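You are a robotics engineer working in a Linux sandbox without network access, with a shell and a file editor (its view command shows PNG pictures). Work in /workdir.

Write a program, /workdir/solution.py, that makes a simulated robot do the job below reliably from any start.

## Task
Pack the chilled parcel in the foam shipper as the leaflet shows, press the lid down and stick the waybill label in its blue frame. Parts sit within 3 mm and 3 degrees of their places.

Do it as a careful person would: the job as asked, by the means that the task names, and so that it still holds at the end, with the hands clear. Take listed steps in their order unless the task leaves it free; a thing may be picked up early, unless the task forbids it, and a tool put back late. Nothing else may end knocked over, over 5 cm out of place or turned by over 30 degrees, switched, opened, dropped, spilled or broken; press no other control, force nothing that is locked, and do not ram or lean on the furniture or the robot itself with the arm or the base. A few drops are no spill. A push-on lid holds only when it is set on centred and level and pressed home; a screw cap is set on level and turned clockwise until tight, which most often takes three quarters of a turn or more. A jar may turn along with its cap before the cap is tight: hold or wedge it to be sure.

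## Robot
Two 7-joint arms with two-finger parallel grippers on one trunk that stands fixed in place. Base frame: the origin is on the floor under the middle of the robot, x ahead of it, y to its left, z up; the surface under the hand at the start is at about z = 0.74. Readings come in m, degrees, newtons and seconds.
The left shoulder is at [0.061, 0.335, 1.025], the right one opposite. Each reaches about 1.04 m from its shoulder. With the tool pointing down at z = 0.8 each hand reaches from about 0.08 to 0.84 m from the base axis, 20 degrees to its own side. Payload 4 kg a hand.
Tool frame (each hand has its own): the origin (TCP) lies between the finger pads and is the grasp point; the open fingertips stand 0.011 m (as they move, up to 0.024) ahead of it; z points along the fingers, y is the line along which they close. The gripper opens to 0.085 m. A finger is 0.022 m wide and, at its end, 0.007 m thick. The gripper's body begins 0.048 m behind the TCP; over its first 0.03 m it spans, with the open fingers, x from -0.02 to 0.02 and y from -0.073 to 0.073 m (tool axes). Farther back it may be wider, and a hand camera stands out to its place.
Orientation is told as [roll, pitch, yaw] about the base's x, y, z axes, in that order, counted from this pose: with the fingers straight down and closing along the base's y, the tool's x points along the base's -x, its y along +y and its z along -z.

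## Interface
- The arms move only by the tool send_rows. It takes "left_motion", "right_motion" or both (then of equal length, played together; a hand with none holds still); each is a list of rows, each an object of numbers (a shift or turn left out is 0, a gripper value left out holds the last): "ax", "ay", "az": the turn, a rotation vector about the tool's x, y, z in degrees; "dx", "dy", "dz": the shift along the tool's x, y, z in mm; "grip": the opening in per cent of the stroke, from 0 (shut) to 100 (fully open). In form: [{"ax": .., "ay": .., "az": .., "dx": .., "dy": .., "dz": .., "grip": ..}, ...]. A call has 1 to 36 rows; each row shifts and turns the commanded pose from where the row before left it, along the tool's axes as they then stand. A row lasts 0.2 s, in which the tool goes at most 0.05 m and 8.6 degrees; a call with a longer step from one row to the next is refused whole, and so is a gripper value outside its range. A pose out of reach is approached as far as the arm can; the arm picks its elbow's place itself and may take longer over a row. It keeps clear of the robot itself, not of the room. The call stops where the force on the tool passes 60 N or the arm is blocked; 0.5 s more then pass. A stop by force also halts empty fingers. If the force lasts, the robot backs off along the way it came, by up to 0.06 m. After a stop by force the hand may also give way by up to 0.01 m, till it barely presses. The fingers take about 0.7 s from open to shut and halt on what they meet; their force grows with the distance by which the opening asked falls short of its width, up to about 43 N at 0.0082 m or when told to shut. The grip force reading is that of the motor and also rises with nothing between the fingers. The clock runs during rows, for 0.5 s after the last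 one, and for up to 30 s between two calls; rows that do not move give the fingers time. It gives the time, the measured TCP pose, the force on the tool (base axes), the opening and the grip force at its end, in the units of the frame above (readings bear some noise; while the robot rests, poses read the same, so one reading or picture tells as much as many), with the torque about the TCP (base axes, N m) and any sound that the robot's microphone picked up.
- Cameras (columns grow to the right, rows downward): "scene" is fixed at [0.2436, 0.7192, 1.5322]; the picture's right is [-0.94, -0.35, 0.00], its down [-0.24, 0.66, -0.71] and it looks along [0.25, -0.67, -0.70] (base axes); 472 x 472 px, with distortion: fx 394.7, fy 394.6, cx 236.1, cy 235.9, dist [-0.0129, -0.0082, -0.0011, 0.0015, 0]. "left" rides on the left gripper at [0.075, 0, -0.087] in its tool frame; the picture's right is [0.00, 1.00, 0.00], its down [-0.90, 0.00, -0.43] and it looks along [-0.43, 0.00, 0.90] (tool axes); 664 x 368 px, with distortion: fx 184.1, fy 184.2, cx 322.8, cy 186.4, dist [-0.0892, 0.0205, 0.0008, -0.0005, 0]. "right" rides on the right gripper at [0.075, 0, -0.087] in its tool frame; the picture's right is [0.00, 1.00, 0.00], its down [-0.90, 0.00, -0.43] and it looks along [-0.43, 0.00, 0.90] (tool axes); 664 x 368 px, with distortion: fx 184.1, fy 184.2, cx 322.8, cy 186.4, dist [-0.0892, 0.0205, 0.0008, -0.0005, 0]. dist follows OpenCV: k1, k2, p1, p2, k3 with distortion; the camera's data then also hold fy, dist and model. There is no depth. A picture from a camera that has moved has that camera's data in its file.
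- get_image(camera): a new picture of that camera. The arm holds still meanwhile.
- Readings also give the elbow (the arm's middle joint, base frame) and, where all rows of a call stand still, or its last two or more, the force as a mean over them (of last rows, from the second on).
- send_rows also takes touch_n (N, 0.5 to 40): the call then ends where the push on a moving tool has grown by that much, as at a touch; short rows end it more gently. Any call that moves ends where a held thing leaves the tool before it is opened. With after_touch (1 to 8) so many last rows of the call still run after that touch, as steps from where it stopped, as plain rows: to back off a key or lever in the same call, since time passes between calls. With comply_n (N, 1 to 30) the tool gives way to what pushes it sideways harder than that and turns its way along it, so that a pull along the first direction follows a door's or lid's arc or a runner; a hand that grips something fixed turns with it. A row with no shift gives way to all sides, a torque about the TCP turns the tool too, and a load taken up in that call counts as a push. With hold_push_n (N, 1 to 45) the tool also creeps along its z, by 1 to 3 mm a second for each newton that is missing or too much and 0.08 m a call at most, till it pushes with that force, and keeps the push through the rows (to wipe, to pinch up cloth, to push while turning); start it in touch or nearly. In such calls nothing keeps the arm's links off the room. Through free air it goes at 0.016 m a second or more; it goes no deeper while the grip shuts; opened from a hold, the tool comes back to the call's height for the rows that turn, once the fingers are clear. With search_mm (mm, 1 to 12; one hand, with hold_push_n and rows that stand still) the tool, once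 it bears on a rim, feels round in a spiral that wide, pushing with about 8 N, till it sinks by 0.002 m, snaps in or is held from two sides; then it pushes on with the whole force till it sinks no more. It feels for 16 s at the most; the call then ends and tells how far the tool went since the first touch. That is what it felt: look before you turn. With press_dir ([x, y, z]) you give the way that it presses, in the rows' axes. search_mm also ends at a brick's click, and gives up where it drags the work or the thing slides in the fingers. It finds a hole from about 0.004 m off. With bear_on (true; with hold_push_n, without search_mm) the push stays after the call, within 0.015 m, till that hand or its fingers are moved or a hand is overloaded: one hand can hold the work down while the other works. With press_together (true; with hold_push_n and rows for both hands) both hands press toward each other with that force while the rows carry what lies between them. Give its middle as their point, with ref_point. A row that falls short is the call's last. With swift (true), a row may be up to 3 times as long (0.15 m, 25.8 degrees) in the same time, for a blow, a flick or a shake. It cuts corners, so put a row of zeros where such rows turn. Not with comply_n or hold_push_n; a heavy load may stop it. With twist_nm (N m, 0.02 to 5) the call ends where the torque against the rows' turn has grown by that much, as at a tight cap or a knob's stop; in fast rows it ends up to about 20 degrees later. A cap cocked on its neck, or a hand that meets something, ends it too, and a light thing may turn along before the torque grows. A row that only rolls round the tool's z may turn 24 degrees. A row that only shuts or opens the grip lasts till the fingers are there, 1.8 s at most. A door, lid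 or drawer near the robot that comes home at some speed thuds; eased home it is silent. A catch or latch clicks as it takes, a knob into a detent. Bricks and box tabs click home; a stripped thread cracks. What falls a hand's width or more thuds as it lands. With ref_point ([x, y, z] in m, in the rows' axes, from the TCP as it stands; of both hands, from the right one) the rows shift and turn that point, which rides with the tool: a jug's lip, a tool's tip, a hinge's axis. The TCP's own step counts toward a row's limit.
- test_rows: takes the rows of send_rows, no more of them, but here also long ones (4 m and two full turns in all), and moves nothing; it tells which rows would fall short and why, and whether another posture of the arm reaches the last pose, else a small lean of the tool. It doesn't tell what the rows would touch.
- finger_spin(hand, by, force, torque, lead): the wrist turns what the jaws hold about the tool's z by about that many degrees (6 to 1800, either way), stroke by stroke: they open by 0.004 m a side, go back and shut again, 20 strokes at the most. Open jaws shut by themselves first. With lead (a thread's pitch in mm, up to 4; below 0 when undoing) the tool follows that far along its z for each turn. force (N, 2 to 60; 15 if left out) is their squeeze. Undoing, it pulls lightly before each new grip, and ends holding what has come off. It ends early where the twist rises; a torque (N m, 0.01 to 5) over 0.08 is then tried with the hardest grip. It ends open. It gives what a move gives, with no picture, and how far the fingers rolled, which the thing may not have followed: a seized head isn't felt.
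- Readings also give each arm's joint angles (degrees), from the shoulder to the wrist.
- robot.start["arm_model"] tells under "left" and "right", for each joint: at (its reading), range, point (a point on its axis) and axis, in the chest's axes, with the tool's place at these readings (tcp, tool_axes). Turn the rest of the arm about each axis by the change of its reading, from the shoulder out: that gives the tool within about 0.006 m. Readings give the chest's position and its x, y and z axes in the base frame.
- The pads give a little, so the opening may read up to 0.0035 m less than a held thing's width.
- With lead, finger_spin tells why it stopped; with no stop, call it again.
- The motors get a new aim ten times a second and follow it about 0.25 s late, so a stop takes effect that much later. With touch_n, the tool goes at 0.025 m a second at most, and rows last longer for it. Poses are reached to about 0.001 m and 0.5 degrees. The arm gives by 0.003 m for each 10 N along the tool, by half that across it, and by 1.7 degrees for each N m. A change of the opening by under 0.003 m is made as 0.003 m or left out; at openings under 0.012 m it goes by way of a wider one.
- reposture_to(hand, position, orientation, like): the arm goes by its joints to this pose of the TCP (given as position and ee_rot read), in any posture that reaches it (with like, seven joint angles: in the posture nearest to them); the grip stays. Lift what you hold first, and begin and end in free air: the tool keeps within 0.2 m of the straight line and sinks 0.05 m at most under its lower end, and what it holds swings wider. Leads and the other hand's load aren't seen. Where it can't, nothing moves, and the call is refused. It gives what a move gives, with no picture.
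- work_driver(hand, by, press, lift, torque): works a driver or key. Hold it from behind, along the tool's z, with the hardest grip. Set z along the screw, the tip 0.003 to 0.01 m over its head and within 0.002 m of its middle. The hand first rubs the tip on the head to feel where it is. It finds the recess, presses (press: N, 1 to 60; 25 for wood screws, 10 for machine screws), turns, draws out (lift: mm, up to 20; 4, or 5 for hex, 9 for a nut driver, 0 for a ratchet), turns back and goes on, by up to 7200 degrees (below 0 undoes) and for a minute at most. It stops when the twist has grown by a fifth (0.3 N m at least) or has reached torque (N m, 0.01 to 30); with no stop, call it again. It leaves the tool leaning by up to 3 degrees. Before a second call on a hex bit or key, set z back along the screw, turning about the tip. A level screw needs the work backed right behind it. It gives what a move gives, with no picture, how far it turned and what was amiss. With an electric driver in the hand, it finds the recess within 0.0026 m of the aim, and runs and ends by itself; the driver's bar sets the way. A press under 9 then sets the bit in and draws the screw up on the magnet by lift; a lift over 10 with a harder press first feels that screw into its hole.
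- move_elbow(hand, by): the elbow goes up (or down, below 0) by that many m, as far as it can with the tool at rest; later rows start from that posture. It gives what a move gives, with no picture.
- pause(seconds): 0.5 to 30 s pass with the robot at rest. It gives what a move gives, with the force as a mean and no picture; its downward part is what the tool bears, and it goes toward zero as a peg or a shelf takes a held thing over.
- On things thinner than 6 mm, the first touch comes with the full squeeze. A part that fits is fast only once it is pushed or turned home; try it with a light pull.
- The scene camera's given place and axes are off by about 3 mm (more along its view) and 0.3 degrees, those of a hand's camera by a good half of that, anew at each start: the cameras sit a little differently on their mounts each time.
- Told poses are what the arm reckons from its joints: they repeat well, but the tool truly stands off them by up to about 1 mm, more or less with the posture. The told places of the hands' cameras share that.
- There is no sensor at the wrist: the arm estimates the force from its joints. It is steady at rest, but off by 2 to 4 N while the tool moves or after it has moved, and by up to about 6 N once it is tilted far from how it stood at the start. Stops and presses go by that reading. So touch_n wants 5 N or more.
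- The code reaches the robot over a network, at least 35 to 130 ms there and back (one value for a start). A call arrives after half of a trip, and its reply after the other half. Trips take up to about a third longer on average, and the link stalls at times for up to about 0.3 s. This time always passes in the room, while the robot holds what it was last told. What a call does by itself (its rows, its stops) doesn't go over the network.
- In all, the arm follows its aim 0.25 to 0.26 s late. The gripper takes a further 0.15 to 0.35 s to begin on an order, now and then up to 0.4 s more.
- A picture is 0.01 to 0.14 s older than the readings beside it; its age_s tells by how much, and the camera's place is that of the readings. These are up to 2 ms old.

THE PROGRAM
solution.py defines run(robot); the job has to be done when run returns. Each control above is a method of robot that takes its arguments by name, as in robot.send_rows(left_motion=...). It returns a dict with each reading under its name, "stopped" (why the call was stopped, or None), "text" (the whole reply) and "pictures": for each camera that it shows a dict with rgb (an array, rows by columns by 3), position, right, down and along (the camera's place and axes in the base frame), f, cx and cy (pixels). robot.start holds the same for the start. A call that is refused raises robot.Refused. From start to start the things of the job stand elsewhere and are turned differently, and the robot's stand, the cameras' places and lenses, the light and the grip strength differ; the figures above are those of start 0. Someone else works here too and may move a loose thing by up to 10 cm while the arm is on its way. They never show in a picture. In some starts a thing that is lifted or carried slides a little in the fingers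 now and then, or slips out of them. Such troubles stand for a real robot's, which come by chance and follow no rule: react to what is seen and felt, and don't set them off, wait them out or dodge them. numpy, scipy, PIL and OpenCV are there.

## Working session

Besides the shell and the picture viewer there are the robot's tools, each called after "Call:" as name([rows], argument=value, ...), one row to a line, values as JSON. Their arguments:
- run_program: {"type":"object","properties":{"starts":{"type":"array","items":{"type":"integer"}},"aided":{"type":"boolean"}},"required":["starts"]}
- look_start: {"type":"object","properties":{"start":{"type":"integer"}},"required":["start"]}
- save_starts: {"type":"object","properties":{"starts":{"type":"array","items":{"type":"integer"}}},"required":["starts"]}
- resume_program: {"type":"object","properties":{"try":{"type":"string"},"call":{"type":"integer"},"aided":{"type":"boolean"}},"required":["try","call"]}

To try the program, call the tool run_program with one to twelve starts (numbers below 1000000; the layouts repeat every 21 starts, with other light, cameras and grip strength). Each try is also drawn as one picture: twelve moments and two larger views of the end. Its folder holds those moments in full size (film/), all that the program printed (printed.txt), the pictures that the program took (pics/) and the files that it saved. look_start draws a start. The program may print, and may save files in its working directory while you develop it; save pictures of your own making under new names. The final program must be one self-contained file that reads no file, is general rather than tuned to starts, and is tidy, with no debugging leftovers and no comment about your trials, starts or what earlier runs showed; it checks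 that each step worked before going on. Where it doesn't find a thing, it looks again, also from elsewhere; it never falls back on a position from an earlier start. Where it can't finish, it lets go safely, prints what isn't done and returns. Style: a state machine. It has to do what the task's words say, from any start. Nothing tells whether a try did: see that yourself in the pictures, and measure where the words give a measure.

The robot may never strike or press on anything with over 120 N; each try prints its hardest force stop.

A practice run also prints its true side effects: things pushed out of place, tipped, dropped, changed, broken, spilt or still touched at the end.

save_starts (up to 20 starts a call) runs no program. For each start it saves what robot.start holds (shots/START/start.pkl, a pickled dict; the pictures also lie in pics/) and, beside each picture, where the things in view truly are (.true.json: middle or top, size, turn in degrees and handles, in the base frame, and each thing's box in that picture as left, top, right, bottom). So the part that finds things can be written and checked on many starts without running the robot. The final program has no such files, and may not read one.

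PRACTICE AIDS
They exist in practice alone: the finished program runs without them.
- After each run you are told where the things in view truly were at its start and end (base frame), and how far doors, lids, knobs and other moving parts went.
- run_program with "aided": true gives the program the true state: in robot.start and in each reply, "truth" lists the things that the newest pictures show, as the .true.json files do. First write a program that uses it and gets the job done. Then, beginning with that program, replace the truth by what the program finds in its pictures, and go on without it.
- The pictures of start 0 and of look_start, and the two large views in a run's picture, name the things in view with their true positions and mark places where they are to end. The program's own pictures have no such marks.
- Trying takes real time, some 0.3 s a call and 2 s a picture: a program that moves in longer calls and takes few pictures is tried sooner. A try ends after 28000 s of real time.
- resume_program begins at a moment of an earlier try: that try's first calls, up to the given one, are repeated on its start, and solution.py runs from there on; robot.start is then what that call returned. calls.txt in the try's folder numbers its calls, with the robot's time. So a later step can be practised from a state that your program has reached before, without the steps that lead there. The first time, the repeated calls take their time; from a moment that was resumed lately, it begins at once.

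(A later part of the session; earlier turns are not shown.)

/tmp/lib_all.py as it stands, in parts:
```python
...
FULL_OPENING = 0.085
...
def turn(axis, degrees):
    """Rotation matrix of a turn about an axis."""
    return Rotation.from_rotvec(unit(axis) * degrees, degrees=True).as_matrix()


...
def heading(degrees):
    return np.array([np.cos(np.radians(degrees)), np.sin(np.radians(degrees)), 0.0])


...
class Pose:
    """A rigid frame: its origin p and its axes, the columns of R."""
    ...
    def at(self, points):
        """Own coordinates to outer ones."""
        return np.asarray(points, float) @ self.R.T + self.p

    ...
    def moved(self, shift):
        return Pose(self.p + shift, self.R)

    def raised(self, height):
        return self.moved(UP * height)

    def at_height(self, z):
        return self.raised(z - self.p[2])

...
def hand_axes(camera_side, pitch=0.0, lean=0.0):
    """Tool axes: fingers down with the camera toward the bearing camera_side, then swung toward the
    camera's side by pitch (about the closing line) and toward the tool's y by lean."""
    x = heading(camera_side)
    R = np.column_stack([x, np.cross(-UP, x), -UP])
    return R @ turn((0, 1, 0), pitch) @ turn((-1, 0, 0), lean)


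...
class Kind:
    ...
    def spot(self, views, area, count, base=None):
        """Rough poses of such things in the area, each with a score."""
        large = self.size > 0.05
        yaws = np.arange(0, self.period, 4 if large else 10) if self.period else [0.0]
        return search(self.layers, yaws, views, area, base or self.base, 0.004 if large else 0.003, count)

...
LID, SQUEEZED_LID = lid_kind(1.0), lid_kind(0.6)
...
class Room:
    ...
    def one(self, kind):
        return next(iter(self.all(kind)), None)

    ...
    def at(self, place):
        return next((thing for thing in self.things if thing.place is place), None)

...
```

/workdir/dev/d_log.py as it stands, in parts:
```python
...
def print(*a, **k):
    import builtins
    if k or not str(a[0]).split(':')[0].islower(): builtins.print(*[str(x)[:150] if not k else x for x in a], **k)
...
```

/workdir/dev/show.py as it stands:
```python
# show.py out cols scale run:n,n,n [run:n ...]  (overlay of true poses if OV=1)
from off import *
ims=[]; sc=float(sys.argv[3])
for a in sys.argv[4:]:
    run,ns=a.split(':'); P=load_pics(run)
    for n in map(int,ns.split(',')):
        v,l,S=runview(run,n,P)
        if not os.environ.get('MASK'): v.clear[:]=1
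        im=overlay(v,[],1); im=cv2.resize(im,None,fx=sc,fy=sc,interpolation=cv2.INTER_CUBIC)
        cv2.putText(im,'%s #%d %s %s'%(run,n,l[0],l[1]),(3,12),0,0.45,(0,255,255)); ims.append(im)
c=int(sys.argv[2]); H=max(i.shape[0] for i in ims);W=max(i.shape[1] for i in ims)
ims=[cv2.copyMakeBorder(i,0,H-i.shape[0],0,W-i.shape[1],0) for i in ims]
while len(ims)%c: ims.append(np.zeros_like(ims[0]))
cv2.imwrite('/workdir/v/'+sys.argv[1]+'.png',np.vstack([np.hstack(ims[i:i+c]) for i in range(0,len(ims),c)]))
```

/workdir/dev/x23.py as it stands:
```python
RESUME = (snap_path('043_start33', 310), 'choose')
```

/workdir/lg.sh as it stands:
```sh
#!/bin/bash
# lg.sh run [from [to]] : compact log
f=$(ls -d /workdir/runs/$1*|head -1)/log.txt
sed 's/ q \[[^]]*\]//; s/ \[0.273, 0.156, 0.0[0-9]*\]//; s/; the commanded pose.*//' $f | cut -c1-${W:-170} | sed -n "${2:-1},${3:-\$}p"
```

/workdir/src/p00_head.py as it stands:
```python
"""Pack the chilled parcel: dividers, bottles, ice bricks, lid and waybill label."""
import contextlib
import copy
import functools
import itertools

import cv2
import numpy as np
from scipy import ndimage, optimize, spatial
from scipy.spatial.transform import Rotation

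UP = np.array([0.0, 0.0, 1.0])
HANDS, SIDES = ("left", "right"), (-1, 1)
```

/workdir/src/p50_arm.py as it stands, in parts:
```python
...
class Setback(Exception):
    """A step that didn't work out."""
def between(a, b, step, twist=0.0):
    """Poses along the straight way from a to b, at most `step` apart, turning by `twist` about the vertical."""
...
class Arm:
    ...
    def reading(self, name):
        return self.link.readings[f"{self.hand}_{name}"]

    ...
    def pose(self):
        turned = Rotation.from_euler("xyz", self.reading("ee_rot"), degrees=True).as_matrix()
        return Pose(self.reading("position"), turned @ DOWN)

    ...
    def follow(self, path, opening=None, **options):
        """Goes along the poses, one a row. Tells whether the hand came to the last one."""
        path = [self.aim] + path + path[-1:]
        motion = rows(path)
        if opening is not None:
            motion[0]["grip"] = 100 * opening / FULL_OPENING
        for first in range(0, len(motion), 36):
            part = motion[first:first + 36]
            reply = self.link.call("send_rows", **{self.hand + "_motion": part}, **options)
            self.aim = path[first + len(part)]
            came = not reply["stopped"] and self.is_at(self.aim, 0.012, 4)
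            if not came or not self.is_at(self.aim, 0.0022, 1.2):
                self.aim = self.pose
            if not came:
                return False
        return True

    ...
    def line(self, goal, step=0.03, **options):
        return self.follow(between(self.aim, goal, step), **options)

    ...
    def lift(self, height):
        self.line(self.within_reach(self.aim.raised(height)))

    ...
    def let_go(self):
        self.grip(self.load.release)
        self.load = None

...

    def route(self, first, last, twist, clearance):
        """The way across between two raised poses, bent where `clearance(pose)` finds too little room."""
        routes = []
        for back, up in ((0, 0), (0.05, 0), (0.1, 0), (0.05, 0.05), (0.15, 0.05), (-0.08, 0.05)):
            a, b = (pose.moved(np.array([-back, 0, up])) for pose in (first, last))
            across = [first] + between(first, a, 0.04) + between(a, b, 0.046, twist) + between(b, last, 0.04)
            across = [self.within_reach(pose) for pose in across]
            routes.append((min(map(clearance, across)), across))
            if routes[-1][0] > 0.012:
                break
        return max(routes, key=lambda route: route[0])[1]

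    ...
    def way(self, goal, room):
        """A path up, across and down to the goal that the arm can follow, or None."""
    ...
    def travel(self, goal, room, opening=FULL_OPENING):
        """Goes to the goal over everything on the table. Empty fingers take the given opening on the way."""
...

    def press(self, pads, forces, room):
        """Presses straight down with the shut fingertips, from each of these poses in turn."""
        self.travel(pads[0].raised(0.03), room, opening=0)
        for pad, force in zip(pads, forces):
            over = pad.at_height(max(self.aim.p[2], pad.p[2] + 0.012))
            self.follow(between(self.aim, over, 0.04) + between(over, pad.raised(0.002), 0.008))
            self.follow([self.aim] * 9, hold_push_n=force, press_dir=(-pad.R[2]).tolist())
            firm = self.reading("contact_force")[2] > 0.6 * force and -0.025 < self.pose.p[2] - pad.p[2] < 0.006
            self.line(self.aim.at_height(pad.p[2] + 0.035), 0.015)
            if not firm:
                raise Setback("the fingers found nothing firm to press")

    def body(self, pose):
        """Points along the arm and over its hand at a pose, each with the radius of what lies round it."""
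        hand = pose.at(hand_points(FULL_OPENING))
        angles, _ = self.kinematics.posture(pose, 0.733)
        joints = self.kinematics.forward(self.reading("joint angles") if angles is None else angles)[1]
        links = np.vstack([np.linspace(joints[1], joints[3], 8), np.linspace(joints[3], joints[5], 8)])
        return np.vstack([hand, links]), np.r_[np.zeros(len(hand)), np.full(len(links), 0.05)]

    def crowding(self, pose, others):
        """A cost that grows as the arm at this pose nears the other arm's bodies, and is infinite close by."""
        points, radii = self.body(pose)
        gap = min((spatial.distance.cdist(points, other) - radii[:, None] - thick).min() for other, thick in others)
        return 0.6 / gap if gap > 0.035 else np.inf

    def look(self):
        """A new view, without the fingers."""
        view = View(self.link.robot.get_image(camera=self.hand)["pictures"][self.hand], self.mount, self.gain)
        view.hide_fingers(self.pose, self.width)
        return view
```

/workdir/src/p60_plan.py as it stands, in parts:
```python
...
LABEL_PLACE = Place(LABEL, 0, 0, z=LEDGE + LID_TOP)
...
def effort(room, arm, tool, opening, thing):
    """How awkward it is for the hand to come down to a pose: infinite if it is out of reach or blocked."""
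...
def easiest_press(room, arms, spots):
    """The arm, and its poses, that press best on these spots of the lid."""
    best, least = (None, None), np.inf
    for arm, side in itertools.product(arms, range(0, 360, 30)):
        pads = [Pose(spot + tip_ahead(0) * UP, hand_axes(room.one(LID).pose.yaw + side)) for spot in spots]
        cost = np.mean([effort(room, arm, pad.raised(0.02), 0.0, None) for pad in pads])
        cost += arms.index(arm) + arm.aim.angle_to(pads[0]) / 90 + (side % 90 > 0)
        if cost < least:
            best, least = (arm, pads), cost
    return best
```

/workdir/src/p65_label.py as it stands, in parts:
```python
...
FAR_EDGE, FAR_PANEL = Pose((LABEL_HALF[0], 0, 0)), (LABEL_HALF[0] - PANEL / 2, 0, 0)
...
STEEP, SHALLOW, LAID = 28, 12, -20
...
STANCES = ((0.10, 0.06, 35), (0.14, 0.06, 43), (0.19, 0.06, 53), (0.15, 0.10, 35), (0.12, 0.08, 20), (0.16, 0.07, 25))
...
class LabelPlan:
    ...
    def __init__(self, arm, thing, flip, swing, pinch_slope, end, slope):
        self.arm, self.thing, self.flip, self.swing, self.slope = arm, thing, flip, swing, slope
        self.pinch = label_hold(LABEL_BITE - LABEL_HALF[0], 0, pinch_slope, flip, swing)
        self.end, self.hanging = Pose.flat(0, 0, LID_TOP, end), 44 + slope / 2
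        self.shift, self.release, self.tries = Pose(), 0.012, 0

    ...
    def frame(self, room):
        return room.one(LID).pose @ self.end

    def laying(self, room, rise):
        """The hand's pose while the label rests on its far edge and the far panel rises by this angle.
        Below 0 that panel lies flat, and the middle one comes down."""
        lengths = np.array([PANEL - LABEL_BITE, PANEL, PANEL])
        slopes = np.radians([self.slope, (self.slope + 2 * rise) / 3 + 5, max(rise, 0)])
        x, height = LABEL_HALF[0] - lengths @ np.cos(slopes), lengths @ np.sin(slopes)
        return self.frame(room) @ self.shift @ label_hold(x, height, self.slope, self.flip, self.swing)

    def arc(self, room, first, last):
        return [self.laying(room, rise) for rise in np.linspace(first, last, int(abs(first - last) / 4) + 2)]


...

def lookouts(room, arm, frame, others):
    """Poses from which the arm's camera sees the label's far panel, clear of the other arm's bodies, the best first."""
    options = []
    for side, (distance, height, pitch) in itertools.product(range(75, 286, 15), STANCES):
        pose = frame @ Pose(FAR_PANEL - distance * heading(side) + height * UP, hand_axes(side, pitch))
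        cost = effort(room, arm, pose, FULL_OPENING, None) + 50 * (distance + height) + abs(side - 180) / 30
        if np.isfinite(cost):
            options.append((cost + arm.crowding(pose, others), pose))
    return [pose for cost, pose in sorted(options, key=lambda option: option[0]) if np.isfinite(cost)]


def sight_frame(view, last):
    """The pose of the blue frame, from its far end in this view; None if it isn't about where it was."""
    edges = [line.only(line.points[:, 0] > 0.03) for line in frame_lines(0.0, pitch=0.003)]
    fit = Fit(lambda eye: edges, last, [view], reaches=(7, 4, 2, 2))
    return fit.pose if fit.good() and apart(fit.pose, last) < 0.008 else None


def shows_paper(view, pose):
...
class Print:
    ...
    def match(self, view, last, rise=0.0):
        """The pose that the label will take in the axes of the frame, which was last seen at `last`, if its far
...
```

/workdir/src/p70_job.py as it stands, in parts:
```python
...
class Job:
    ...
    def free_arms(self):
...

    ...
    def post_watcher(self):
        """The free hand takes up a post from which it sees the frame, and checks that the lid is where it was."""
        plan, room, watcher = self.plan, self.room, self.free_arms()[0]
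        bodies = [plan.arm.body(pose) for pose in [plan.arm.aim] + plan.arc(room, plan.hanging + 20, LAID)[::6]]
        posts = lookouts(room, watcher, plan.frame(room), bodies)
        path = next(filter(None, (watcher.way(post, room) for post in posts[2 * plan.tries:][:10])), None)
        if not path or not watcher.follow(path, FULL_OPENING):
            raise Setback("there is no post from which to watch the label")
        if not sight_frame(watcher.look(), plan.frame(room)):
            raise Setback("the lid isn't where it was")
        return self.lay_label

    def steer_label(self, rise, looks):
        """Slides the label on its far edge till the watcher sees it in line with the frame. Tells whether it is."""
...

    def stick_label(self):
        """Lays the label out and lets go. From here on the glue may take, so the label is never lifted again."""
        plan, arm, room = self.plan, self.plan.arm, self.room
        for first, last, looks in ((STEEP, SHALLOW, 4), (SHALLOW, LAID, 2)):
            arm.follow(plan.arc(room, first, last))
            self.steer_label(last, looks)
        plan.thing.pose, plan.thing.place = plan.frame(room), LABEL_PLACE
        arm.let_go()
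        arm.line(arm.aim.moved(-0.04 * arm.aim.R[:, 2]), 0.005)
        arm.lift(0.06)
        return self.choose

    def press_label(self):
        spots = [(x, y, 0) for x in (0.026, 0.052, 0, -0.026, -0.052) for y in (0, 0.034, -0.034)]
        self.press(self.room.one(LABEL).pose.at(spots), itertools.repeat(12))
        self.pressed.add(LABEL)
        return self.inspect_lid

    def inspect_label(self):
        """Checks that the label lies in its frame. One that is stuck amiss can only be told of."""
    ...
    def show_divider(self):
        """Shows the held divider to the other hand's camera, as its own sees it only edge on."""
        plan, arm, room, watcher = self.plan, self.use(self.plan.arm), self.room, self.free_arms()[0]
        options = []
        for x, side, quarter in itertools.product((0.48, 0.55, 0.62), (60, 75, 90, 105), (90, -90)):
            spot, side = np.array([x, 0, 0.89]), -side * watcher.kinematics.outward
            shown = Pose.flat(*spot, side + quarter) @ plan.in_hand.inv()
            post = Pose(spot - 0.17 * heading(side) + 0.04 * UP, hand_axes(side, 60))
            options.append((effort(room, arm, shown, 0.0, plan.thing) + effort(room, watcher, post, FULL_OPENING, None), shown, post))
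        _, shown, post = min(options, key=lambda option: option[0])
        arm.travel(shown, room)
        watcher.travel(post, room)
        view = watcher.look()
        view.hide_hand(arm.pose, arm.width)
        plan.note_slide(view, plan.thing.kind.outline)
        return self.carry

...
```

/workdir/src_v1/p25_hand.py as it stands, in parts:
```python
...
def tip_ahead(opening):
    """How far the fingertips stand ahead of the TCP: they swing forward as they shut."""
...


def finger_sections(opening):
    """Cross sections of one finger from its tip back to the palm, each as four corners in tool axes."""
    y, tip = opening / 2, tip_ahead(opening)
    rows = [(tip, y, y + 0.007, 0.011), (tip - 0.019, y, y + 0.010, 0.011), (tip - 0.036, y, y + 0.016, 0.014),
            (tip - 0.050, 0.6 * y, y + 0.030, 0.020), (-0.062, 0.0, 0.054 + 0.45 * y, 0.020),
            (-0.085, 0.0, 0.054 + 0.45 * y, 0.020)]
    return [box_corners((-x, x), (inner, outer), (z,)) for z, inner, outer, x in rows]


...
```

```bash
cd /workdir && W=230 ./lg.sh 045_start42 | awk '/== carry #65/{f=1} f' | head -24; for s in 43 51 53 47; do echo "--- $s"; W=200 ./lg.sh 045_start$s | awk '/== post_watcher/{f=1} /== press_label/{f=0} /== inspect_label/{f=1} f' | grep -v "sight_frame\] share [01].[09]" | cut -c1-120; done
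```

```text
== carry #65 t93.0 
  #67 t95.1 send_ l n22 [0.5933, 0.2467, 0.9562] F [1.1, 1.1, -0.1] w 0.0852 0.1 stopped in row 7 (right hand): the held thing left the tool
!! setback the left arm was stopped on its way
== recover #67 t95.1 
  #68 t96.0 send_ r n2 [0.6192, 0.0004, 0.93] F [-0.2, -0.2, -1.6] w 0.0 23.3 
  #69 t97.0 send_ l n2 [0.5936, 0.2468, 0.9561] F [0.9, 1.0, 0.1] w 0.0852 0.0 
== retry #69 t97.0 
== seek #69 t97.0 
  #71 t100.8 send_ l n16 [0.4198, 0.4496, 1.0197] F [1.5, -0.8, 1.0] w 0.0852 0.0 
  #73 t102.2 send_ r n4 [0.5058, 0.0299, 1.0] F [1.2, -0.4, 0.3] w 0.0852 0.0 
     truth long divider [0.628, 0.025, 0.804] yaw 162.0 tilt 90 [0.803, 0.806] [0.179, 0.003, 0.044]
  #74 pic right | true-believed base [6.9, 25.1, 37.0] yaw -2.8 tilt 90 | shipper [0.4, 0.7] 0.8
  #76 t105.5 send_ r n13 [0.5922, -0.1166, 0.9997] F [0.9, 1.7, 0.8] w 0.0852 0.0 
     truth long divider [0.628, 0.025, 0.804] yaw 162.0 tilt 90 [0.803, 0.806] [0.179, 0.003, 0.044]
  #77 pic right | true-believed base [6.9, 25.1, 37.0] yaw -2.8 tilt 90 | shipper [0.4, 0.7] 0.8
     fit[locate] share 0.25 n188 shift [9.1, 2.2, 0.0] turn 3.2
== choose #77 t105.5 
== survey #77 t105.5 
  #79 t108.8 send_ r n13 [0.4198, -0.4499, 1.02] F [0.7, 0.0, -1.4] w 0.0852 0.1 
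  #81 t112.0 send_ l n13 [0.4702, 0.49, 1.0294] F [0.4, -0.1, -0.1] w 0.0852 0.0 
  #82 pic left | label-lid [168.1, -488.0, 38.0] yaw -13.0 tilt 0 z [0.815, 0.816] lid tilt 0 | lid true-believed [-0.1, 1.1, 0.0]
  #84 t114.2 send_ l n7 [0.4699, 0.2493, 1.0295] F [0.6, 0.3, 0.6] w 0.0852 0.2 
  #85 pic left | label-lid [168.1, -488.0, 38.0] yaw -13.0 tilt 0 z [0.815, 0.816] lid tilt 0 | lid true-believed [-0.1, 1.1, 0.0]
  #87 t117.5 send_ l n13 [0.4901, 0.1093, 1.0295] F [1.5, 1.2, -0.4] w 0.0852 0.1 
--- 43
== post_watcher #331 t503.7 
  #333 t509.1 send_ l n22 [0.5548, 0.1008, 0.9094] F [-0.2, -0.4, -0.6] w 0.0853 0.0 
  #334 pic left | label-lid [238.4, -206.2, 145.0] yaw -3.0 tilt 36 z [0.942, 1.009] lid tilt 0 | lid true-believed [0.5
== lay_label #334 t509.1 
  #336 t512.1 send_ r n8 [0.4395, -0.0186, 0.9978] F [-0.1, -1.6, -1.2] w 0.0003 32.6 
  #337 t516.0 send_ r n16 [0.4004, -0.0186, 0.9353] F [-1.9, -0.7, -0.2] w 0.0003 32.3 
  #338 pic left | label-lid [14.0, 0.2, 59.0] yaw 0.0 tilt 39 z [0.85, 0.93] lid tilt 0 | lid true-believed [0.5, 0.2, -
     match [-0.3, -0.2, 0.4, 25.3] 0.97
== stick_label #338 t516.0 
  #339 t518.4 send_ r n7 [0.391, -0.0184, 0.9172] F [-0.6, 0.2, -0.2] w 0.0003 32.8 
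  #340 pic left | label-lid [9.0, 0.1, 50.0] yaw 0.0 tilt 28 z [0.85, 0.912] lid tilt 0 | lid true-believed [0.5, 0.2, -
     match [-1.6, 0.2, 0.4, 11.3] 0.97
  #341 t519.8 send_ r n2 [0.3925, -0.0184, 0.9177] F [-2.1, -0.6, -0.9] w 0.0003 32.2 
  #342 pic left | label-lid [10.0, -0.8, 50.0] yaw 0.0 tilt 29 z [0.85, 0.912] lid tilt 0 | lid true-believed [0.5, 0.2,
     match [-0.2, -0.1, -0.2, 11.7] 0.97
  #343 t523.1 send_ r n11 [0.3868, -0.0185, 0.8928] F [-0.7, -0.1, -2.0] w 0.0003 32.2 
  #344 pic left | label-lid [8.0, 0.1, 38.0] yaw 0.0 tilt 3 z [0.85, 0.888] lid tilt 0 | lid true-believed [0.5, -0.8, -
     match [0.0, -0.1, -0.2, 2.1] 0.97
  #345 t524.7 send_ r n1 [0.3868, -0.0184, 0.8931] F [-2.0, -0.7, -1.3] w 0.0119 0.0 
  #346 t527.3 send_ r n10 [0.3614, -0.0173, 0.9236] F [-0.1, -1.7, -3.2] w 0.0119 0.1 
  #347 t528.5 send_ r n3 [0.361, -0.0171, 0.9839] F [-3.4, -0.7, -1.5] w 0.0119 0.0 
== choose #347 t528.5 
== inspect_label #399 t625.9 
  #401 t627.1 send_ r n2 [0.442, -0.0481, 0.9437] F [-0.9, -1.4, -0.8] w 0.0853 0.0 
  #402 pic right | label-lid [4.0, 0.1, 19.0] yaw 0.0 tilt 0 z [0.85, 0.85] lid tilt 0 | lid true-believed [-0.5, 0.7, -
     match [4.0, 0.2, -0.4, -0.9] 0.96
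== finish #402 t627.1 
  #404 t630.9 send_ r n13 [0.4195, -0.4505, 1.0188] F [-0.7, -0.6, -0.3] w 0.0853 0.1 
== end t630.9
--- 51
== post_watcher #315 t466.4 
  #317 t471.1 send_ l n19 [0.3421, 0.1852, 0.9095] F [1.6, 1.1, 0.2] w 0.0853 0.1 
  #318 pic left | label-lid [-273.6, 308.4, 146.0] yaw -3.0 tilt 36 z [0.944, 1.011] lid tilt 0 | lid true-believed [1.3
== lay_label #318 t471.1 
  #320 t477.8 send_ r n30 [0.3865, -0.0027, 1.0034] F [-1.7, 0.2, 1.9] w 0.0004 12.6 
  #321 t481.8 send_ r n17 [0.4292, 0.0, 0.9403] F [-2.1, 2.2, 2.5] w 0.0004 12.0 
  #322 pic left | label-lid [20.1, 0.8, 61.0] yaw 0.0 tilt 41 z [0.85, 0.934] lid tilt 0 | lid true-believed [1.3, -0.4,
     fit[sight_frame] share 0.83 n129 shift [0.1, -1.6, 0.0] turn 0.1
     match [2.9, 1.3, 0.0, 27.0] 0.93
  #323 t483.3 send_ r n3 [0.4324, 0.0017, 0.9401] F [-1.9, 2.2, 1.9] w 0.0004 12.9 
  #324 pic left | label-lid [16.0, -1.0, 61.0] yaw 0.0 tilt 42 z [0.85, 0.934] lid tilt 0 | lid true-believed [1.3, -0.4
     fit[sight_frame] share 0.88 n129 shift [0.0, -1.5, 0.0] turn 0.2
     match [-0.6, -0.2, 0.0, 26.2] 0.94
== stick_label #324 t483.3 
  #325 t485.6 send_ r n7 [0.4411, 0.0021, 0.9226] F [-0.3, 1.8, 1.3] w 0.0004 12.4 
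  #326 pic left | label-lid [12.0, -0.7, 52.0] yaw 0.0 tilt 31 z [0.85, 0.916] lid tilt 0 | lid true-believed [1.3, -0.4
     match [-0.7, 0.1, 0.3, 10.7] 0.9
  #327 t488.7 send_ r n11 [0.4477, 0.0024, 0.8989] F [-1.2, 1.1, 1.4] w 0.0004 12.8 
  #328 pic left | label-lid [9.0, -0.6, 40.0] yaw 0.0 tilt 8 z [0.85, 0.893] lid tilt 0 | lid true-believed [1.3, -0.4, 
     match [-1.4, 0.1, 0.1, 0.3] 0.89
  #329 t489.9 send_ r n2 [0.4474, 0.0025, 0.8991] F [0.7, 0.2, 1.4] w 0.0004 12.6 
  #330 pic left | label-lid [8.0, -0.5, 40.0] yaw 0.0 tilt 9 z [0.85, 0.893] lid tilt 0 | lid true-believed [0.3, -0.4, 
     match [-1.1, -0.7, 0.3, 0.3] 0.88
  #331 t491.2 send_ r n2 [0.4451, 0.0017, 0.899] F [-0.6, 1.3, 0.5] w 0.0004 13.2 
  #332 t492.4 send_ r n1 [0.4452, 0.0016, 0.8989] F [-0.6, 1.5, 0.3] w 0.0119 0.1 
  #333 t494.7 send_ r n9 [0.4676, 0.002, 0.9318] F [-1.4, 1.2, 1.0] w 0.0119 0.1 
  #334 t496.6 send_ r n4 [0.4678, 0.0026, 0.9867] F [-1.9, 1.0, 0.0] w 0.0119 0.1 right hand out of reach, approached as
== choose #334 t496.6 
== inspect_label #386 t591.8 
  #388 t592.9 send_ r n2 [0.4008, -0.0293, 0.9435] F [-1.9, -0.5, 0.3] w 0.0853 0.2 
  #389 pic right | label-lid [4.1, 0.7, 19.0] yaw -1.0 tilt 0 z [0.849, 0.851] lid tilt 0 | lid true-believed [0.4, -0.1
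     match [4.2, 0.2, -0.6, -0.5] 0.97
== finish #389 t592.9 
  #391 t596.5 send_ r n13 [0.4184, -0.4497, 1.0186] F [-0.3, 1.3, 0.0] w 0.0853 0.2 
== end t596.5
--- 53
== post_watcher #316 t469.5 
  #318 t474.2 send_ l n18 [0.5745, 0.1271, 0.9094] F [0.2, 0.9, 3.8] w 0.0848 0.2 
  #319 pic left | label-lid [-338.8, -127.1, 140.0] yaw -68.0 tilt 44 z [0.93, 1.013] lid tilt 0 | lid true-believed [-0
== lay_label #319 t474.2 
  #321 t477.9 send_ r n15 [0.584, -0.0633, 0.9914] F [-1.4, -0.3, -0.4] w 0.0003 23.1 
  #322 t481.6 send_ r n15 [0.586, -0.0984, 0.9302] F [-1.9, 0.3, -0.9] w 0.0003 23.2 
  #323 pic left | label-lid [12.0, -0.6, 57.0] yaw 0.0 tilt 37 z [0.85, 0.927] lid tilt 0 | lid true-believed [-0.2, 0.4
     match [0.5, -0.4, 0.4, 29.2] 0.96
== stick_label #323 t481.6 
  #324 t483.9 send_ r n7 [0.5861, -0.107, 0.9123] F [-1.8, -0.7, 0.6] w 0.0003 23.4 
  #325 pic left | label-lid [8.0, -0.4, 48.0] yaw 0.0 tilt 27 z [0.85, 0.909] lid tilt 0 | lid true-believed [-0.2, 0.4,
     match [-0.0, 0.1, 0.1, 12.8] 0.96
  #326 t487.0 send_ r n11 [0.5863, -0.1127, 0.8884] F [-0.2, -2.9, 0.0] w 0.0003 22.6 
  #327 pic left | label-lid [5.0, 0.7, 36.0] yaw 0.0 tilt 4 z [0.85, 0.885] lid tilt 0 | lid true-believed [0.8, 0.4, -0
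     match [-0.3, 0.6, -0.2, 2.2] 0.95
  #328 t488.8 send_ r n1 [0.5863, -0.1127, 0.8884] F [-2.0, -2.8, 0.3] w 0.0119 0.1 
  #329 t491.4 send_ r n10 [0.5882, -0.1411, 0.9159] F [-1.3, 1.3, -1.5] w 0.0119 0.0 
  #330 t492.8 send_ r n4 [0.5878, -0.1416, 0.976] F [-0.9, -0.8, -1.5] w 0.0119 0.0 
== choose #330 t492.8 
== inspect_label #382 t589.5 
  #384 t590.7 send_ r n2 [0.554, -0.0513, 0.9438] F [0.4, -2.0, -0.7] w 0.0853 0.0 
  #385 pic right | label-lid [-52.6, 30.6, 81.0] yaw 0.0 tilt 106 z [0.85, 0.975] lid tilt 0 | lid true-believed [0.3, -
     match [24.0, -26.6, 27.5, 38.9] 0.2
== finish #385 t590.7 
  #387 t594.2 send_ r n11 [0.4197, -0.4503, 1.0194] F [-0.8, 1.0, -1.5] w 0.0853 0.1 
== end t594.2
--- 47
== post_watcher #316 t493.6 
  #318 t498.6 send_ l n19 [0.5569, 0.1556, 0.9096] F [-1.1, -0.6, 1.0] w 0.0853 0.1 
  #319 pic left | label-lid [-265.1, -157.1, 145.0] yaw 80.0 tilt 36 z [0.943, 1.01] lid tilt 0 | lid true-believed [0.2
== lay_label #319 t498.6 
  #321 t504.6 send_ r n20 [0.5404, -0.0352, 0.9915] F [-1.7, 2.0, 1.5] w 0.0004 37.1 
  #322 t508.3 send_ r n15 [0.5367, -0.0708, 0.9304] F [-2.2, 3.3, 1.4] w 0.0004 37.3 
  #323 pic left | label-lid [14.0, 0.2, 57.0] yaw 0.0 tilt 36 z [0.85, 0.926] lid tilt 0 | lid true-believed [0.2, -0.7,
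     match [2.8, 0.1, 0.4, 29.7] 0.96
  #324 t509.7 send_ r n2 [0.5363, -0.074, 0.9306] F [-1.9, 3.1, 0.9] w 0.0004 37.7 
  #325 pic left | label-lid [11.0, -0.0, 57.0] yaw 0.0 tilt 36 z [0.85, 0.926] lid tilt 0 | lid true-believed [0.2, -0.7
     match [-0.3, 0.1, 0.0, 28.0] 0.96
== stick_label #325 t509.7 
  #326 t512.2 send_ r n7 [0.5351, -0.0821, 0.913] F [-2.2, 1.9, 0.6] w 0.0004 37.8 
  #327 pic left | label-lid [7.0, 0.6, 48.0] yaw 0.0 tilt 26 z [0.85, 0.908] lid tilt 0 | lid true-believed [0.2, -0.7, 
     match [-0.6, 0.5, -0.5, 13.2] 0.97
  #328 t515.5 send_ r n11 [0.5348, -0.0878, 0.8883] F [-1.3, 1.8, 1.6] w 0.0004 36.9 
  #329 pic left | label-lid [4.0, 0.4, 36.0] yaw 0.0 tilt 3 z [0.85, 0.883] lid tilt 0 | lid true-believed [0.2, -0.7, -
     match [-1.5, -0.4, -0.0, 1.8] 0.97
  #330 t517.0 send_ r n2 [0.5346, -0.0875, 0.8885] F [-0.9, 0.2, 1.8] w 0.0004 36.8 
  #331 pic left | label-lid [3.0, 0.3, 36.0] yaw 0.0 tilt 3 z [0.85, 0.884] lid tilt 0 | lid true-believed [0.2, 0.3, -0
     match [-1.4, -0.4, -0.1, 2.1] 0.97
  #332 t518.5 send_ r n2 [0.535, -0.0865, 0.8885] F [-1.6, -1.6, 1.0] w 0.0004 37.6 
  #333 t519.8 send_ r n1 [0.5343, -0.0846, 0.8883] F [-1.9, 1.2, -0.3] w 0.012 0.1 
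  #334 t522.4 send_ r n10 [0.5322, -0.1127, 0.9159] F [-3.2, 2.6, 0.3] w 0.012 0.1 
  #335 t523.8 send_ r n3 [0.5313, -0.113, 0.9761] F [-0.9, 1.3, -0.3] w 0.012 0.1 
== choose #335 t523.8 
== inspect_label #387 t624.5 
  #389 t626.0 send_ r n2 [0.5105, -0.0241, 0.9437] F [-0.4, 0.5, -0.1] w 0.0853 0.1 
  #390 pic right | label-lid [-2.0, -0.2, 19.0] yaw 0.0 tilt 0 z [0.85, 0.85] lid tilt 0 | lid true-believed [-0.1, 0.7,
     match [-1.0, -0.3, -0.2, 0.4] 0.95
== finish #390 t626.0 
  #392 t629.7 send_ r n11 [0.4198, -0.4498, 1.0211] F [-0.4, -0.5, -0.3] w 0.0853 0.1 
== end t629.7
```

```bash
cd /workdir && W=150 ./lg.sh 045_start53 | awk '/== press_label/{f=1} f' | head -20; cd dev; python3 show.py a 2 1.2 045_start53:323,327,382,385; ls ../runs/045_start53/film ../runs/045_start43/snap | tr '\n' ' '; cat x20.py x21.py 2>/dev/null | head -80
```

```text
== press_label #330 t492.8 
  #332 t497.8 send_ l n18 [0.4204, 0.4498, 1.0202] F [0.6, -1.1, 1.7] w 0.0848 0.0 
  #334 t499.9 send_ r n7 [0.5824, -0.0296, 0.904] F [-1.5, 0.4, 1.8] w 0.0003 22.9 
  #335 t501.6 send_ r n6 [0.5839, -0.0294, 0.8882] F [-2.6, -2.5, 19.0] w 0.0003 23.4 
  #336 t504.2 send_ r n10 [0.5837, -0.0292, 0.8788] F [0.5, 0.2, 8.2] w 0.0003 23.9 
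  #337 t505.6 send_ r n4 [0.5817, -0.029, 0.9033] F [-0.7, 0.0, -1.9] w 0.0003 23.8 
  #338 t507.4 send_ r n6 [0.5487, -0.0322, 0.8792] F [-2.7, -0.4, 7.4] w 0.0003 23.7 
  #339 t510.0 send_ r n10 [0.549, -0.0315, 0.873] F [-1.2, 0.6, 10.3] w 0.0003 23.4 
  #340 t511.4 send_ r n4 [0.5488, -0.0316, 0.904] F [1.7, 0.2, -1.3] w 0.0003 23.5 
  #341 t513.4 send_ r n7 [0.6158, -0.0275, 0.8755] F [0.9, -0.9, -0.8] w 0.0003 23.3 
  #342 t516.0 send_ r n10 [0.6161, -0.0265, 0.8689] F [-0.9, -0.7, 11.6] w 0.0003 23.4 
  #343 t517.4 send_ r n4 [0.6153, -0.0267, 0.9003] F [1.2, -0.7, -1.6] w 0.0003 22.7 
  #344 t519.3 send_ r n7 [0.5815, -0.007, 0.8772] F [-0.6, -4.3, 1.7] w 0.0003 23.6 
  #345 t521.9 send_ r n10 [0.5821, -0.0045, 0.8702] F [-1.6, -3.4, 7.9] w 0.0003 24.1 
  #346 t523.3 send_ r n4 [0.5807, -0.0036, 0.9035] F [0.8, -0.4, 0.1] w 0.0003 23.5 
  #347 t525.1 send_ r n6 [0.5474, -0.0078, 0.8778] F [-4.1, -5.6, 4.3] w 0.0003 23.5 
  #348 t527.6 send_ r n10 [0.5477, -0.0052, 0.8687] F [1.1, -3.4, 11.4] w 0.0003 23.4 
  #349 t529.0 send_ r n4 [0.5468, -0.005, 0.9021] F [-1.4, 0.0, -2.1] w 0.0003 23.2 
  #350 t531.0 send_ r n7 [0.6157, -0.0037, 0.8775] F [-1.1, -2.3, 1.9] w 0.0003 23.9 
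  #351 t533.6 send_ r n10 [0.616, -0.0014, 0.8671] F [-1.0, -2.6, 12.1] w 0.0003 24.0 
../runs/045_start43/snap: 0040_choose.pkl 0057_choose.pkl 0070_recover.pkl 0072_show_divider.pkl 0088_choose.pkl 0104_choose.pkl 0110_choose.pkl 0128_choose.pkl 0145_choose.pkl 0161_choose.pkl 0179_choose.pkl 0195_choose.pkl 0212_choose.pkl 0230_choose.pkl 0249_choose.pkl 0267_choose.pkl 0284_choose.pkl 0304_choose.pkl 0318_choose.pkl 0323_pinch_label.pkl 0331_post_watcher.pkl 0334_lay_label.pkl 0338_stick_label.pkl 0347_choose.pkl 0399_choose.pkl  ../runs/045_start53/film: 00_0s.png 01_21s.png 02_44s.png 03_83s.png 04_112s.png 05_142s.png 06_177s.png 07_222s.png 08_283s.png 09_394s.png 10_487s.png 11_594s.png RESUME = (snap_path('034_start27', 558), 'stick_label')
def HOOK(job, spy):
    spy.state='x'
    plan, room = job.plan, job.room; arm=plan.arm; w=job.free_arms()[0]; post=w.aim
    def look(tag, rise):
        dlog('--', tag); v=w.look(); job.print.match(v, plan.frame(room), rise)
    arm.follow(plan.arc(room,STEEP,7))
    axes=hand_axes(plan.frame(room).yaw, -30); spot=plan.frame(room).at(FAR_PANEL)
    pad=Pose(spot - tip_ahead(0) * axes[:, 2] + 0.011 * abs(axes[2, 0]) * UP, axes)
    w.travel(pad.raised(0.02),room,opening=0)
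    for h in (0.004,0.001,-0.001,-0.003,-0.005,-0.007):
        w.line(pad.raised(h),0.003); w.follow([w.aim]*2); arm.look(); tr(spy,'foam lid')
    w.look()
    w.line(pad.raised(0.02),0.003); arm.look()
RESUME = (snap_path('034_start27', 569), 'choose')
def HOOK(job, spy):
    spy.state='x'; room=job.room; label=room.one(LABEL); spy.end=room.one(LID).pose.inv()@label.pose
    def look(tag):
        dlog('--', tag); job.print.match(job.look_down(label.pose.p), label.pose)
    look('before')
    for x in (0.026, 0.052, 0, -0.026, -0.052):
        job.press(label.pose.at([(x, y, 0) for y in (0, 0.034, -0.034)]), itertools.repeat(12)); look(x)
```

View /workdir/v/a.png

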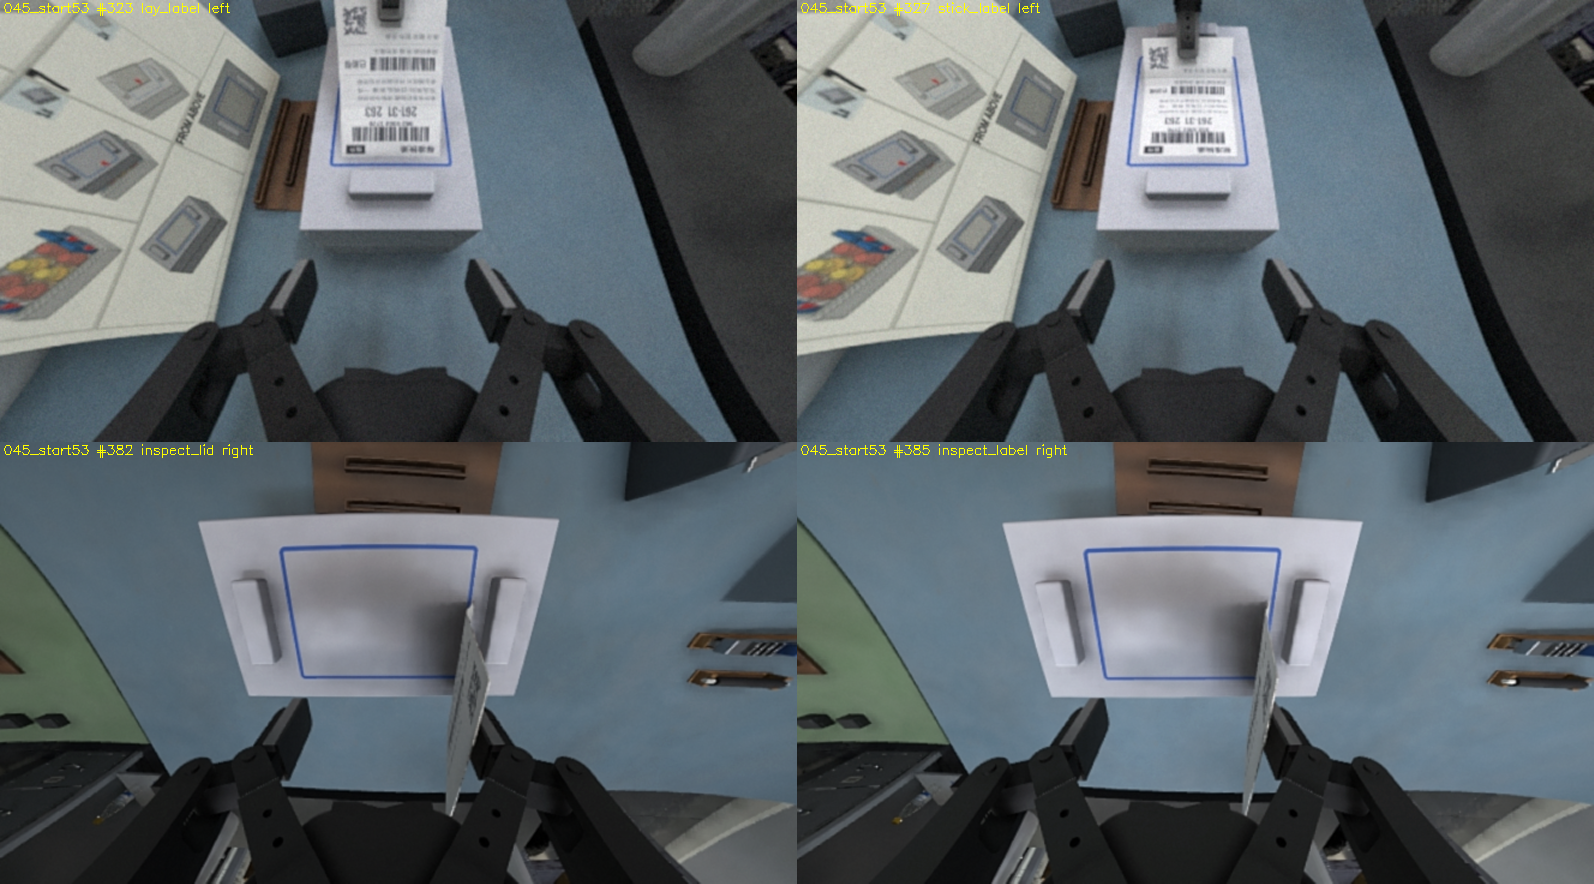

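```bash
cd /workdir && python3 - <<'E'
p='src/p65_label.py'; s=open(p).read()
a=s.index('def lookouts('); b=s.index('def sight_frame(')
s=s[:a]+'''def lookouts(room, arm, frame, others):
    """Pairs of poses from which the arm sees the label's far panel and then holds it down, clear of the other
    arm's bodies, the best first."""
    def rated(pose, cost, opening):
        cost += effort(room, arm, pose, opening, None)
        return cost + arm.crowding(pose, others) if np.isfinite(cost) else cost, pose

    options = []
    for side in range(75, 286, 15):
        pads = [fingertips(frame.at(FAR_PANEL), frame.R @ hand_axes(side, pitch)) for pitch in (15, 25, 35, 45)]
        cost, pad = min((rated(pad.raised(0.003), pad.R[2, 0] * 15, 0.0) for pad in pads), key=first)
        for distance, height, pitch in STANCES if np.isfinite(cost) else ():
            post = frame @ Pose(FAR_PANEL - distance * heading(side) + height * UP, hand_axes(side, pitch))
            options.append((*rated(post, cost / 2 + 50 * (distance + height) + abs(side - 180) / 30, FULL_OPENING), pad))
    return [(post, pad.raised(-0.003)) for cost, post, pad in sorted(options, key=first) if np.isfinite(cost)]


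'''+s[b:]
s=s.replace("self.shift, self.release, self.tries = Pose(), 0.012, 0","self.shift, self.release, self.tries, self.pad = Pose(), 0.012, 0, None")
open(p,'w').write(s)

p='src/p00_head.py'; s=open(p).read()
s=s.replace("import itertools\n","import itertools\nimport operator\n")
s+="first = operator.itemgetter(0)\n"
open(p,'w').write(s)

p='src/p25_hand.py'; s=open(p).read()
s=s.replace('''def finger_sections(opening):''','''def fingertips(spot, axes):
    """The tool's pose at which the shut fingertips, pitched or not, just touch a level face at this spot."""
    return Pose(spot - tip_ahead(0) * axes[:, 2] + 0.011 * np.sign(round(axes[2, 0], 2)) * axes[:, 0], axes)


def finger_sections(opening):''')
open(p,'w').write(s)

p='src/p60_plan.py'; s=open(p).read()
s=s.replace("pads = [Pose(spot + tip_ahead(0) * UP, hand_axes(room.one(LID).pose.yaw + side)) for spot in spots]","pads = [fingertips(spot, hand_axes(room.one(LID).pose.yaw + side)) for spot in spots]")
open(p,'w').write(s)

p='src/p50_arm.py'; s=open(p).read()
a=s.index('    def press(self, pads'); b=s.index('    def body(self')
s=s[:a]+'''    def bear_on(self, pad, force):
        """Presses straight down with the shut fingertips at this pose, and keeps the push. Tells whether it is borne."""
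        over = pad.at_height(max(self.aim.p[2], pad.p[2] + 0.012))
        self.follow(between(self.aim, over, 0.04) + between(over, pad.raised(0.002), 0.008))
        self.follow([self.aim] * 9, hold_push_n=force, press_dir=(-pad.R[2]).tolist(), bear_on=True)
        return self.reading("contact_force")[2] > 0.6 * force and -0.025 < self.pose.p[2] - pad.p[2] < 0.006

    def press(self, pads, forces, room):
        """Presses at each of these poses in turn."""
        self.travel(pads[0].raised(0.03), room, opening=0)
        for pad, force in zip(pads, forces):
            firm = self.bear_on(pad, force)
            self.line(self.aim.at_height(pad.p[2] + 0.035), 0.015)
            if not firm:
                raise Setback("the fingers found nothing firm to press")

'''+s[b:]
s=s.replace("for first in range(0, len(motion), 36):\n            part = motion[first:first + 36]","for done in range(0, len(motion), 36):\n            part = motion[done:done + 36]").replace("path[first + len(part)]","path[done + len(part)]")
s=s.replace("def route(self, first, last, twist, clearance):","def route(self, start, end, twist, clearance):").replace("for pose in (first, last))","for pose in (start, end))").replace("across = [first] + between(first, a, 0.04) + between(a, b, 0.046, twist) + between(b, last, 0.04)","across = [start] + between(start, a, 0.04) + between(a, b, 0.046, twist) + between(b, end, 0.04)")
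s=s.replace("max(routes, key=lambda route: route[0])","max(routes, key=first)")
open(p,'w').write(s)

p='src/p65_label.py'; s=open(p).read()
s=s.replace('''    def arc(self, room, first, last):
        return [self.laying(room, rise) for rise in np.linspace(first, last, int(abs(first - last) / 4) + 2)]''','''    def arc(self, room, high, low):
        return [self.laying(room, rise) for rise in np.linspace(high, low, int((high - low) / 4) + 2)]''')
open(p,'w').write(s)

p='src/p70_job.py'; s=open(p).read()
a=s.index('        posts = lookouts('); b=s.index('        if not sight_frame(watcher.look()')
s=s[:a]+'''        for post, plan.pad in lookouts(room, watcher, plan.frame(room), bodies)[2 * plan.tries:][:10]:
            path = watcher.way(post, room)
            if path and watcher.follow(path, FULL_OPENING):
                break
        else:
            raise Setback("there is no post from which to watch the label")
'''+s[b:]
a=s.index('    def stick_label('); b=s.index('    def press_label(')
s=s[:a]+'''    def stick_label(self):
        """Lays the label out. The watcher holds it down while the other hand draws its finger off the glue."""
        plan, arm, room, watcher = self.plan, self.plan.arm, self.room, self.free_arms()[0]
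        for high, low, looks in ((STEEP, SHALLOW, 4), (SHALLOW, LAID, 2)):
            arm.follow(plan.arc(room, high, low))
            self.steer_label(low, looks)
        plan.thing.pose, plan.thing.place = plan.frame(room), LABEL_PLACE
        post = watcher.aim
        watcher.line(plan.pad.raised(0.03), opening=0)
        watcher.bear_on(plan.pad, 10)
        arm.let_go()
        arm.line(arm.aim.moved(-0.04 * arm.aim.R[:, 2]), 0.005)
        arm.lift(0.06)
        watcher.line(watcher.aim.at_height(plan.pad.p[2] + 0.03), 0.01)
        watcher.line(post, opening=FULL_OPENING)
        self.print.match(watcher.look(), plan.frame(room))
        return self.choose

'''+s[b:]
s=s.replace("min(options, key=lambda option: option[0])","min(options, key=first)")
open(p,'w').write(s)
E
grep -n "first" src/*.py | cut -c1-150; ls runs/045_start53/snap | tail -6
echo "RESUME = (snap_path('045_start53', 316), 'post_watcher')" > dev/x23.py && ./mk.sh dev/x23.py
```

```text
src/p00_head.py:15:first = operator.itemgetter(0)
src/p40_kinds.py:58:        """Up to `count` fits of such things standing in the area, the best first."""
src/p50_arm.py:156:        return max(routes, key=first)[1]
src/p65_label.py:75:    arm's bodies, the best first."""
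src/p65_label.py:83:        cost, pad = min((rated(pad.raised(0.003), pad.R[2, 0] * 15, 0.0) for pad in pads), key=first)
src/p65_label.py:87:    return [(post, pad.raised(-0.003)) for cost, post, pad in sorted(options, key=first) if np.isfinite(cost)]
src/p70_job.py:444:        _, shown, post = min(options, key=first)
0307_pinch_label.pkl
0316_post_watcher.pkl
0319_lay_label.pkl
0323_stick_label.pkl
0330_choose.pkl
0382_choose.pkl
```

Call:
resume_program(try="045_start53", call=316, aided=true)

```text
start 53: the program ran to its end; ended at 563 s after 110 calls; force stops 0; side effects: none; picture: runs/046_start53/film.png
truly, at the start (base frame, m): foam shipper middle [0.581, -0.056, 0.771], turned -87.0 degrees; long divider middle [0.763, -0.07, 0.767], turned -90.0 degrees; short divider middle [0.725, -0.07, 0.767], turned -90.0 degrees; short divider middle [0.687, -0.07, 0.767], turned -90.0 degrees; chilli sauce bottle middle [0.449, -0.336, 0.779], turned 9.0 degrees; honey bottle middle [0.386, -0.065, 0.779], turned 14.0 degrees; chilli sauce bottle middle [0.618, -0.266, 0.779], turned -134.0 degrees; chilli sauce bottle middle [0.558, -0.406, 0.779], turned 14.0 degrees; honey bottle middle [0.471, -0.467, 0.779], turned 118.0 degrees; chilli sauce bottle middle [0.371, -0.156, 0.779], turned 121.0 degrees; ice brick middle [0.428, 0.215, 0.774], turned 25.0 degrees; ice brick middle [0.703, 0.355, 0.774], turned 165.0 degrees; ice brick middle [0.454, 0.335, 0.774], turned 35.0 degrees; ice brick middle [0.589, 0.305, 0.774], turned -77.0 degrees; foam lid middle [0.636, 0.184, 0.777], turned -1.0 degrees; waybill label middle [0.768, -0.368, 0.815], turned -66.0 degrees
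truly, at the end (base frame, m): foam shipper middle [0.584, -0.054, 0.771], turned -87.0 degrees; foam lid middle [0.583, -0.055, 0.831], turned -87.0 degrees; waybill label middle [0.764, -0.369, 0.815], turned -65.0 degrees; code plate middle [0.475, 0.57, 0.763], turned -90.0 degrees; post cap middle [0.355, 0.539, 0.747], turned -90.0 degrees; post cap middle [0.355, 0.595, 0.747], turned -90.0 degrees; shelf divider middle [0.59, 0.542, 0.768], turned -90.0 degrees; print head middle [0.555, -0.6, 0.765], turned -90.0 degrees; platen roller middle [0.495, -0.62, 0.755], turned -90.0 degrees; shelf divider middle [0.59, 0.582, 0.768], turned -90.0 degrees; post cap middle [0.355, 0.651, 0.747], turned -90.0 degrees; code plate middle [0.475, 0.674, 0.763], turned -90.0 degrees; shelf divider middle [0.59, 0.622, 0.768], turned -90.0 degrees; roll cover middle [0.66, -0.595, 0.785], turned -90.0 degrees; shelf divider middle [0.59, 0.662, 0.768], turned -90.0 degrees; label feeder middle [0.785, -0.36, 0.777], turned -66.0 degrees
Not done: a waybill label isn't in its place; the waybill label isn't pressed down
```

```bash
cd /workdir && W=260 ./lg.sh 046 | head -14; ./lg.sh 046 | tail -8
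```

```text
== post_watcher #316 t469.6 
!! setback there is no post from which to watch the label
== recover #316 t469.6 
  #317 t471.0 send_ r n2 [0.6787, -0.4097, 1.0155] F [-0.1, -1.5, -0.8] w 0.0003 23.3 
  #318 t472.0 send_ l n2 [0.4206, 0.4498, 1.0197] F [-0.3, -1.6, 1.2] w 0.0848 0.1 
== inspect_lid #318 t472.0 
  #320 t476.5 send_ r n19 [0.4204, -0.4501, 1.0193] F [1.1, -0.2, 1.2] w 0.0003 23.5 
  #322 t479.8 send_ l n13 [0.5538, -0.0553, 0.9437] F [0.5, -0.1, 0.5] w 0.0848 0.1 
  #323 pic left | label-lid [386.3, -182.7, 118.0] yaw -3.0 tilt 90 z [0.884, 1.014] lid tilt 0 | lid true-believed [-0.2, 0.4, -0.0]
     fit[inspect_lid] share 1.00 n302 shift [-0.2, 0.0, -1.0] turn 0.2
== choose #323 t479.8 
== post_watcher #323 t479.8 
!! setback there is no post from which to watch the label
== recover #323 t479.8 
!! setback there is no post from which to watch the label
== finish #418 t544.6 
  #420 t548.4 send_ l n13 [0.4196, 0.4498, 1.0204] F [-0.8, -0.2, 0.5] w 0.0848 0.0 
  #422 t553.9 send_ r n24 [0.7046, -0.3968, 0.8649] F [0.1, 0.2, -1.6] w 0.0003 23.6 
  #423 t556.2 send_ r n12 [0.7039, -0.3971, 0.8393] F [0.9, -0.1, 0.4] w 0.0003 22.8 stopped in row 9 (right hand): the force on the tool changed by as much as was asked
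  #424 t557.4 send_ r n1 [0.7039, -0.3971, 0.8393] F [0.6, 0.1, 0.0] w 0.0119 0.1 
  #426 t562.5 send_ r n22 [0.4206, -0.4494, 1.0199] F [1.3, 0.8, -1.9] w 0.0848 0.1 
== end t562.5
```

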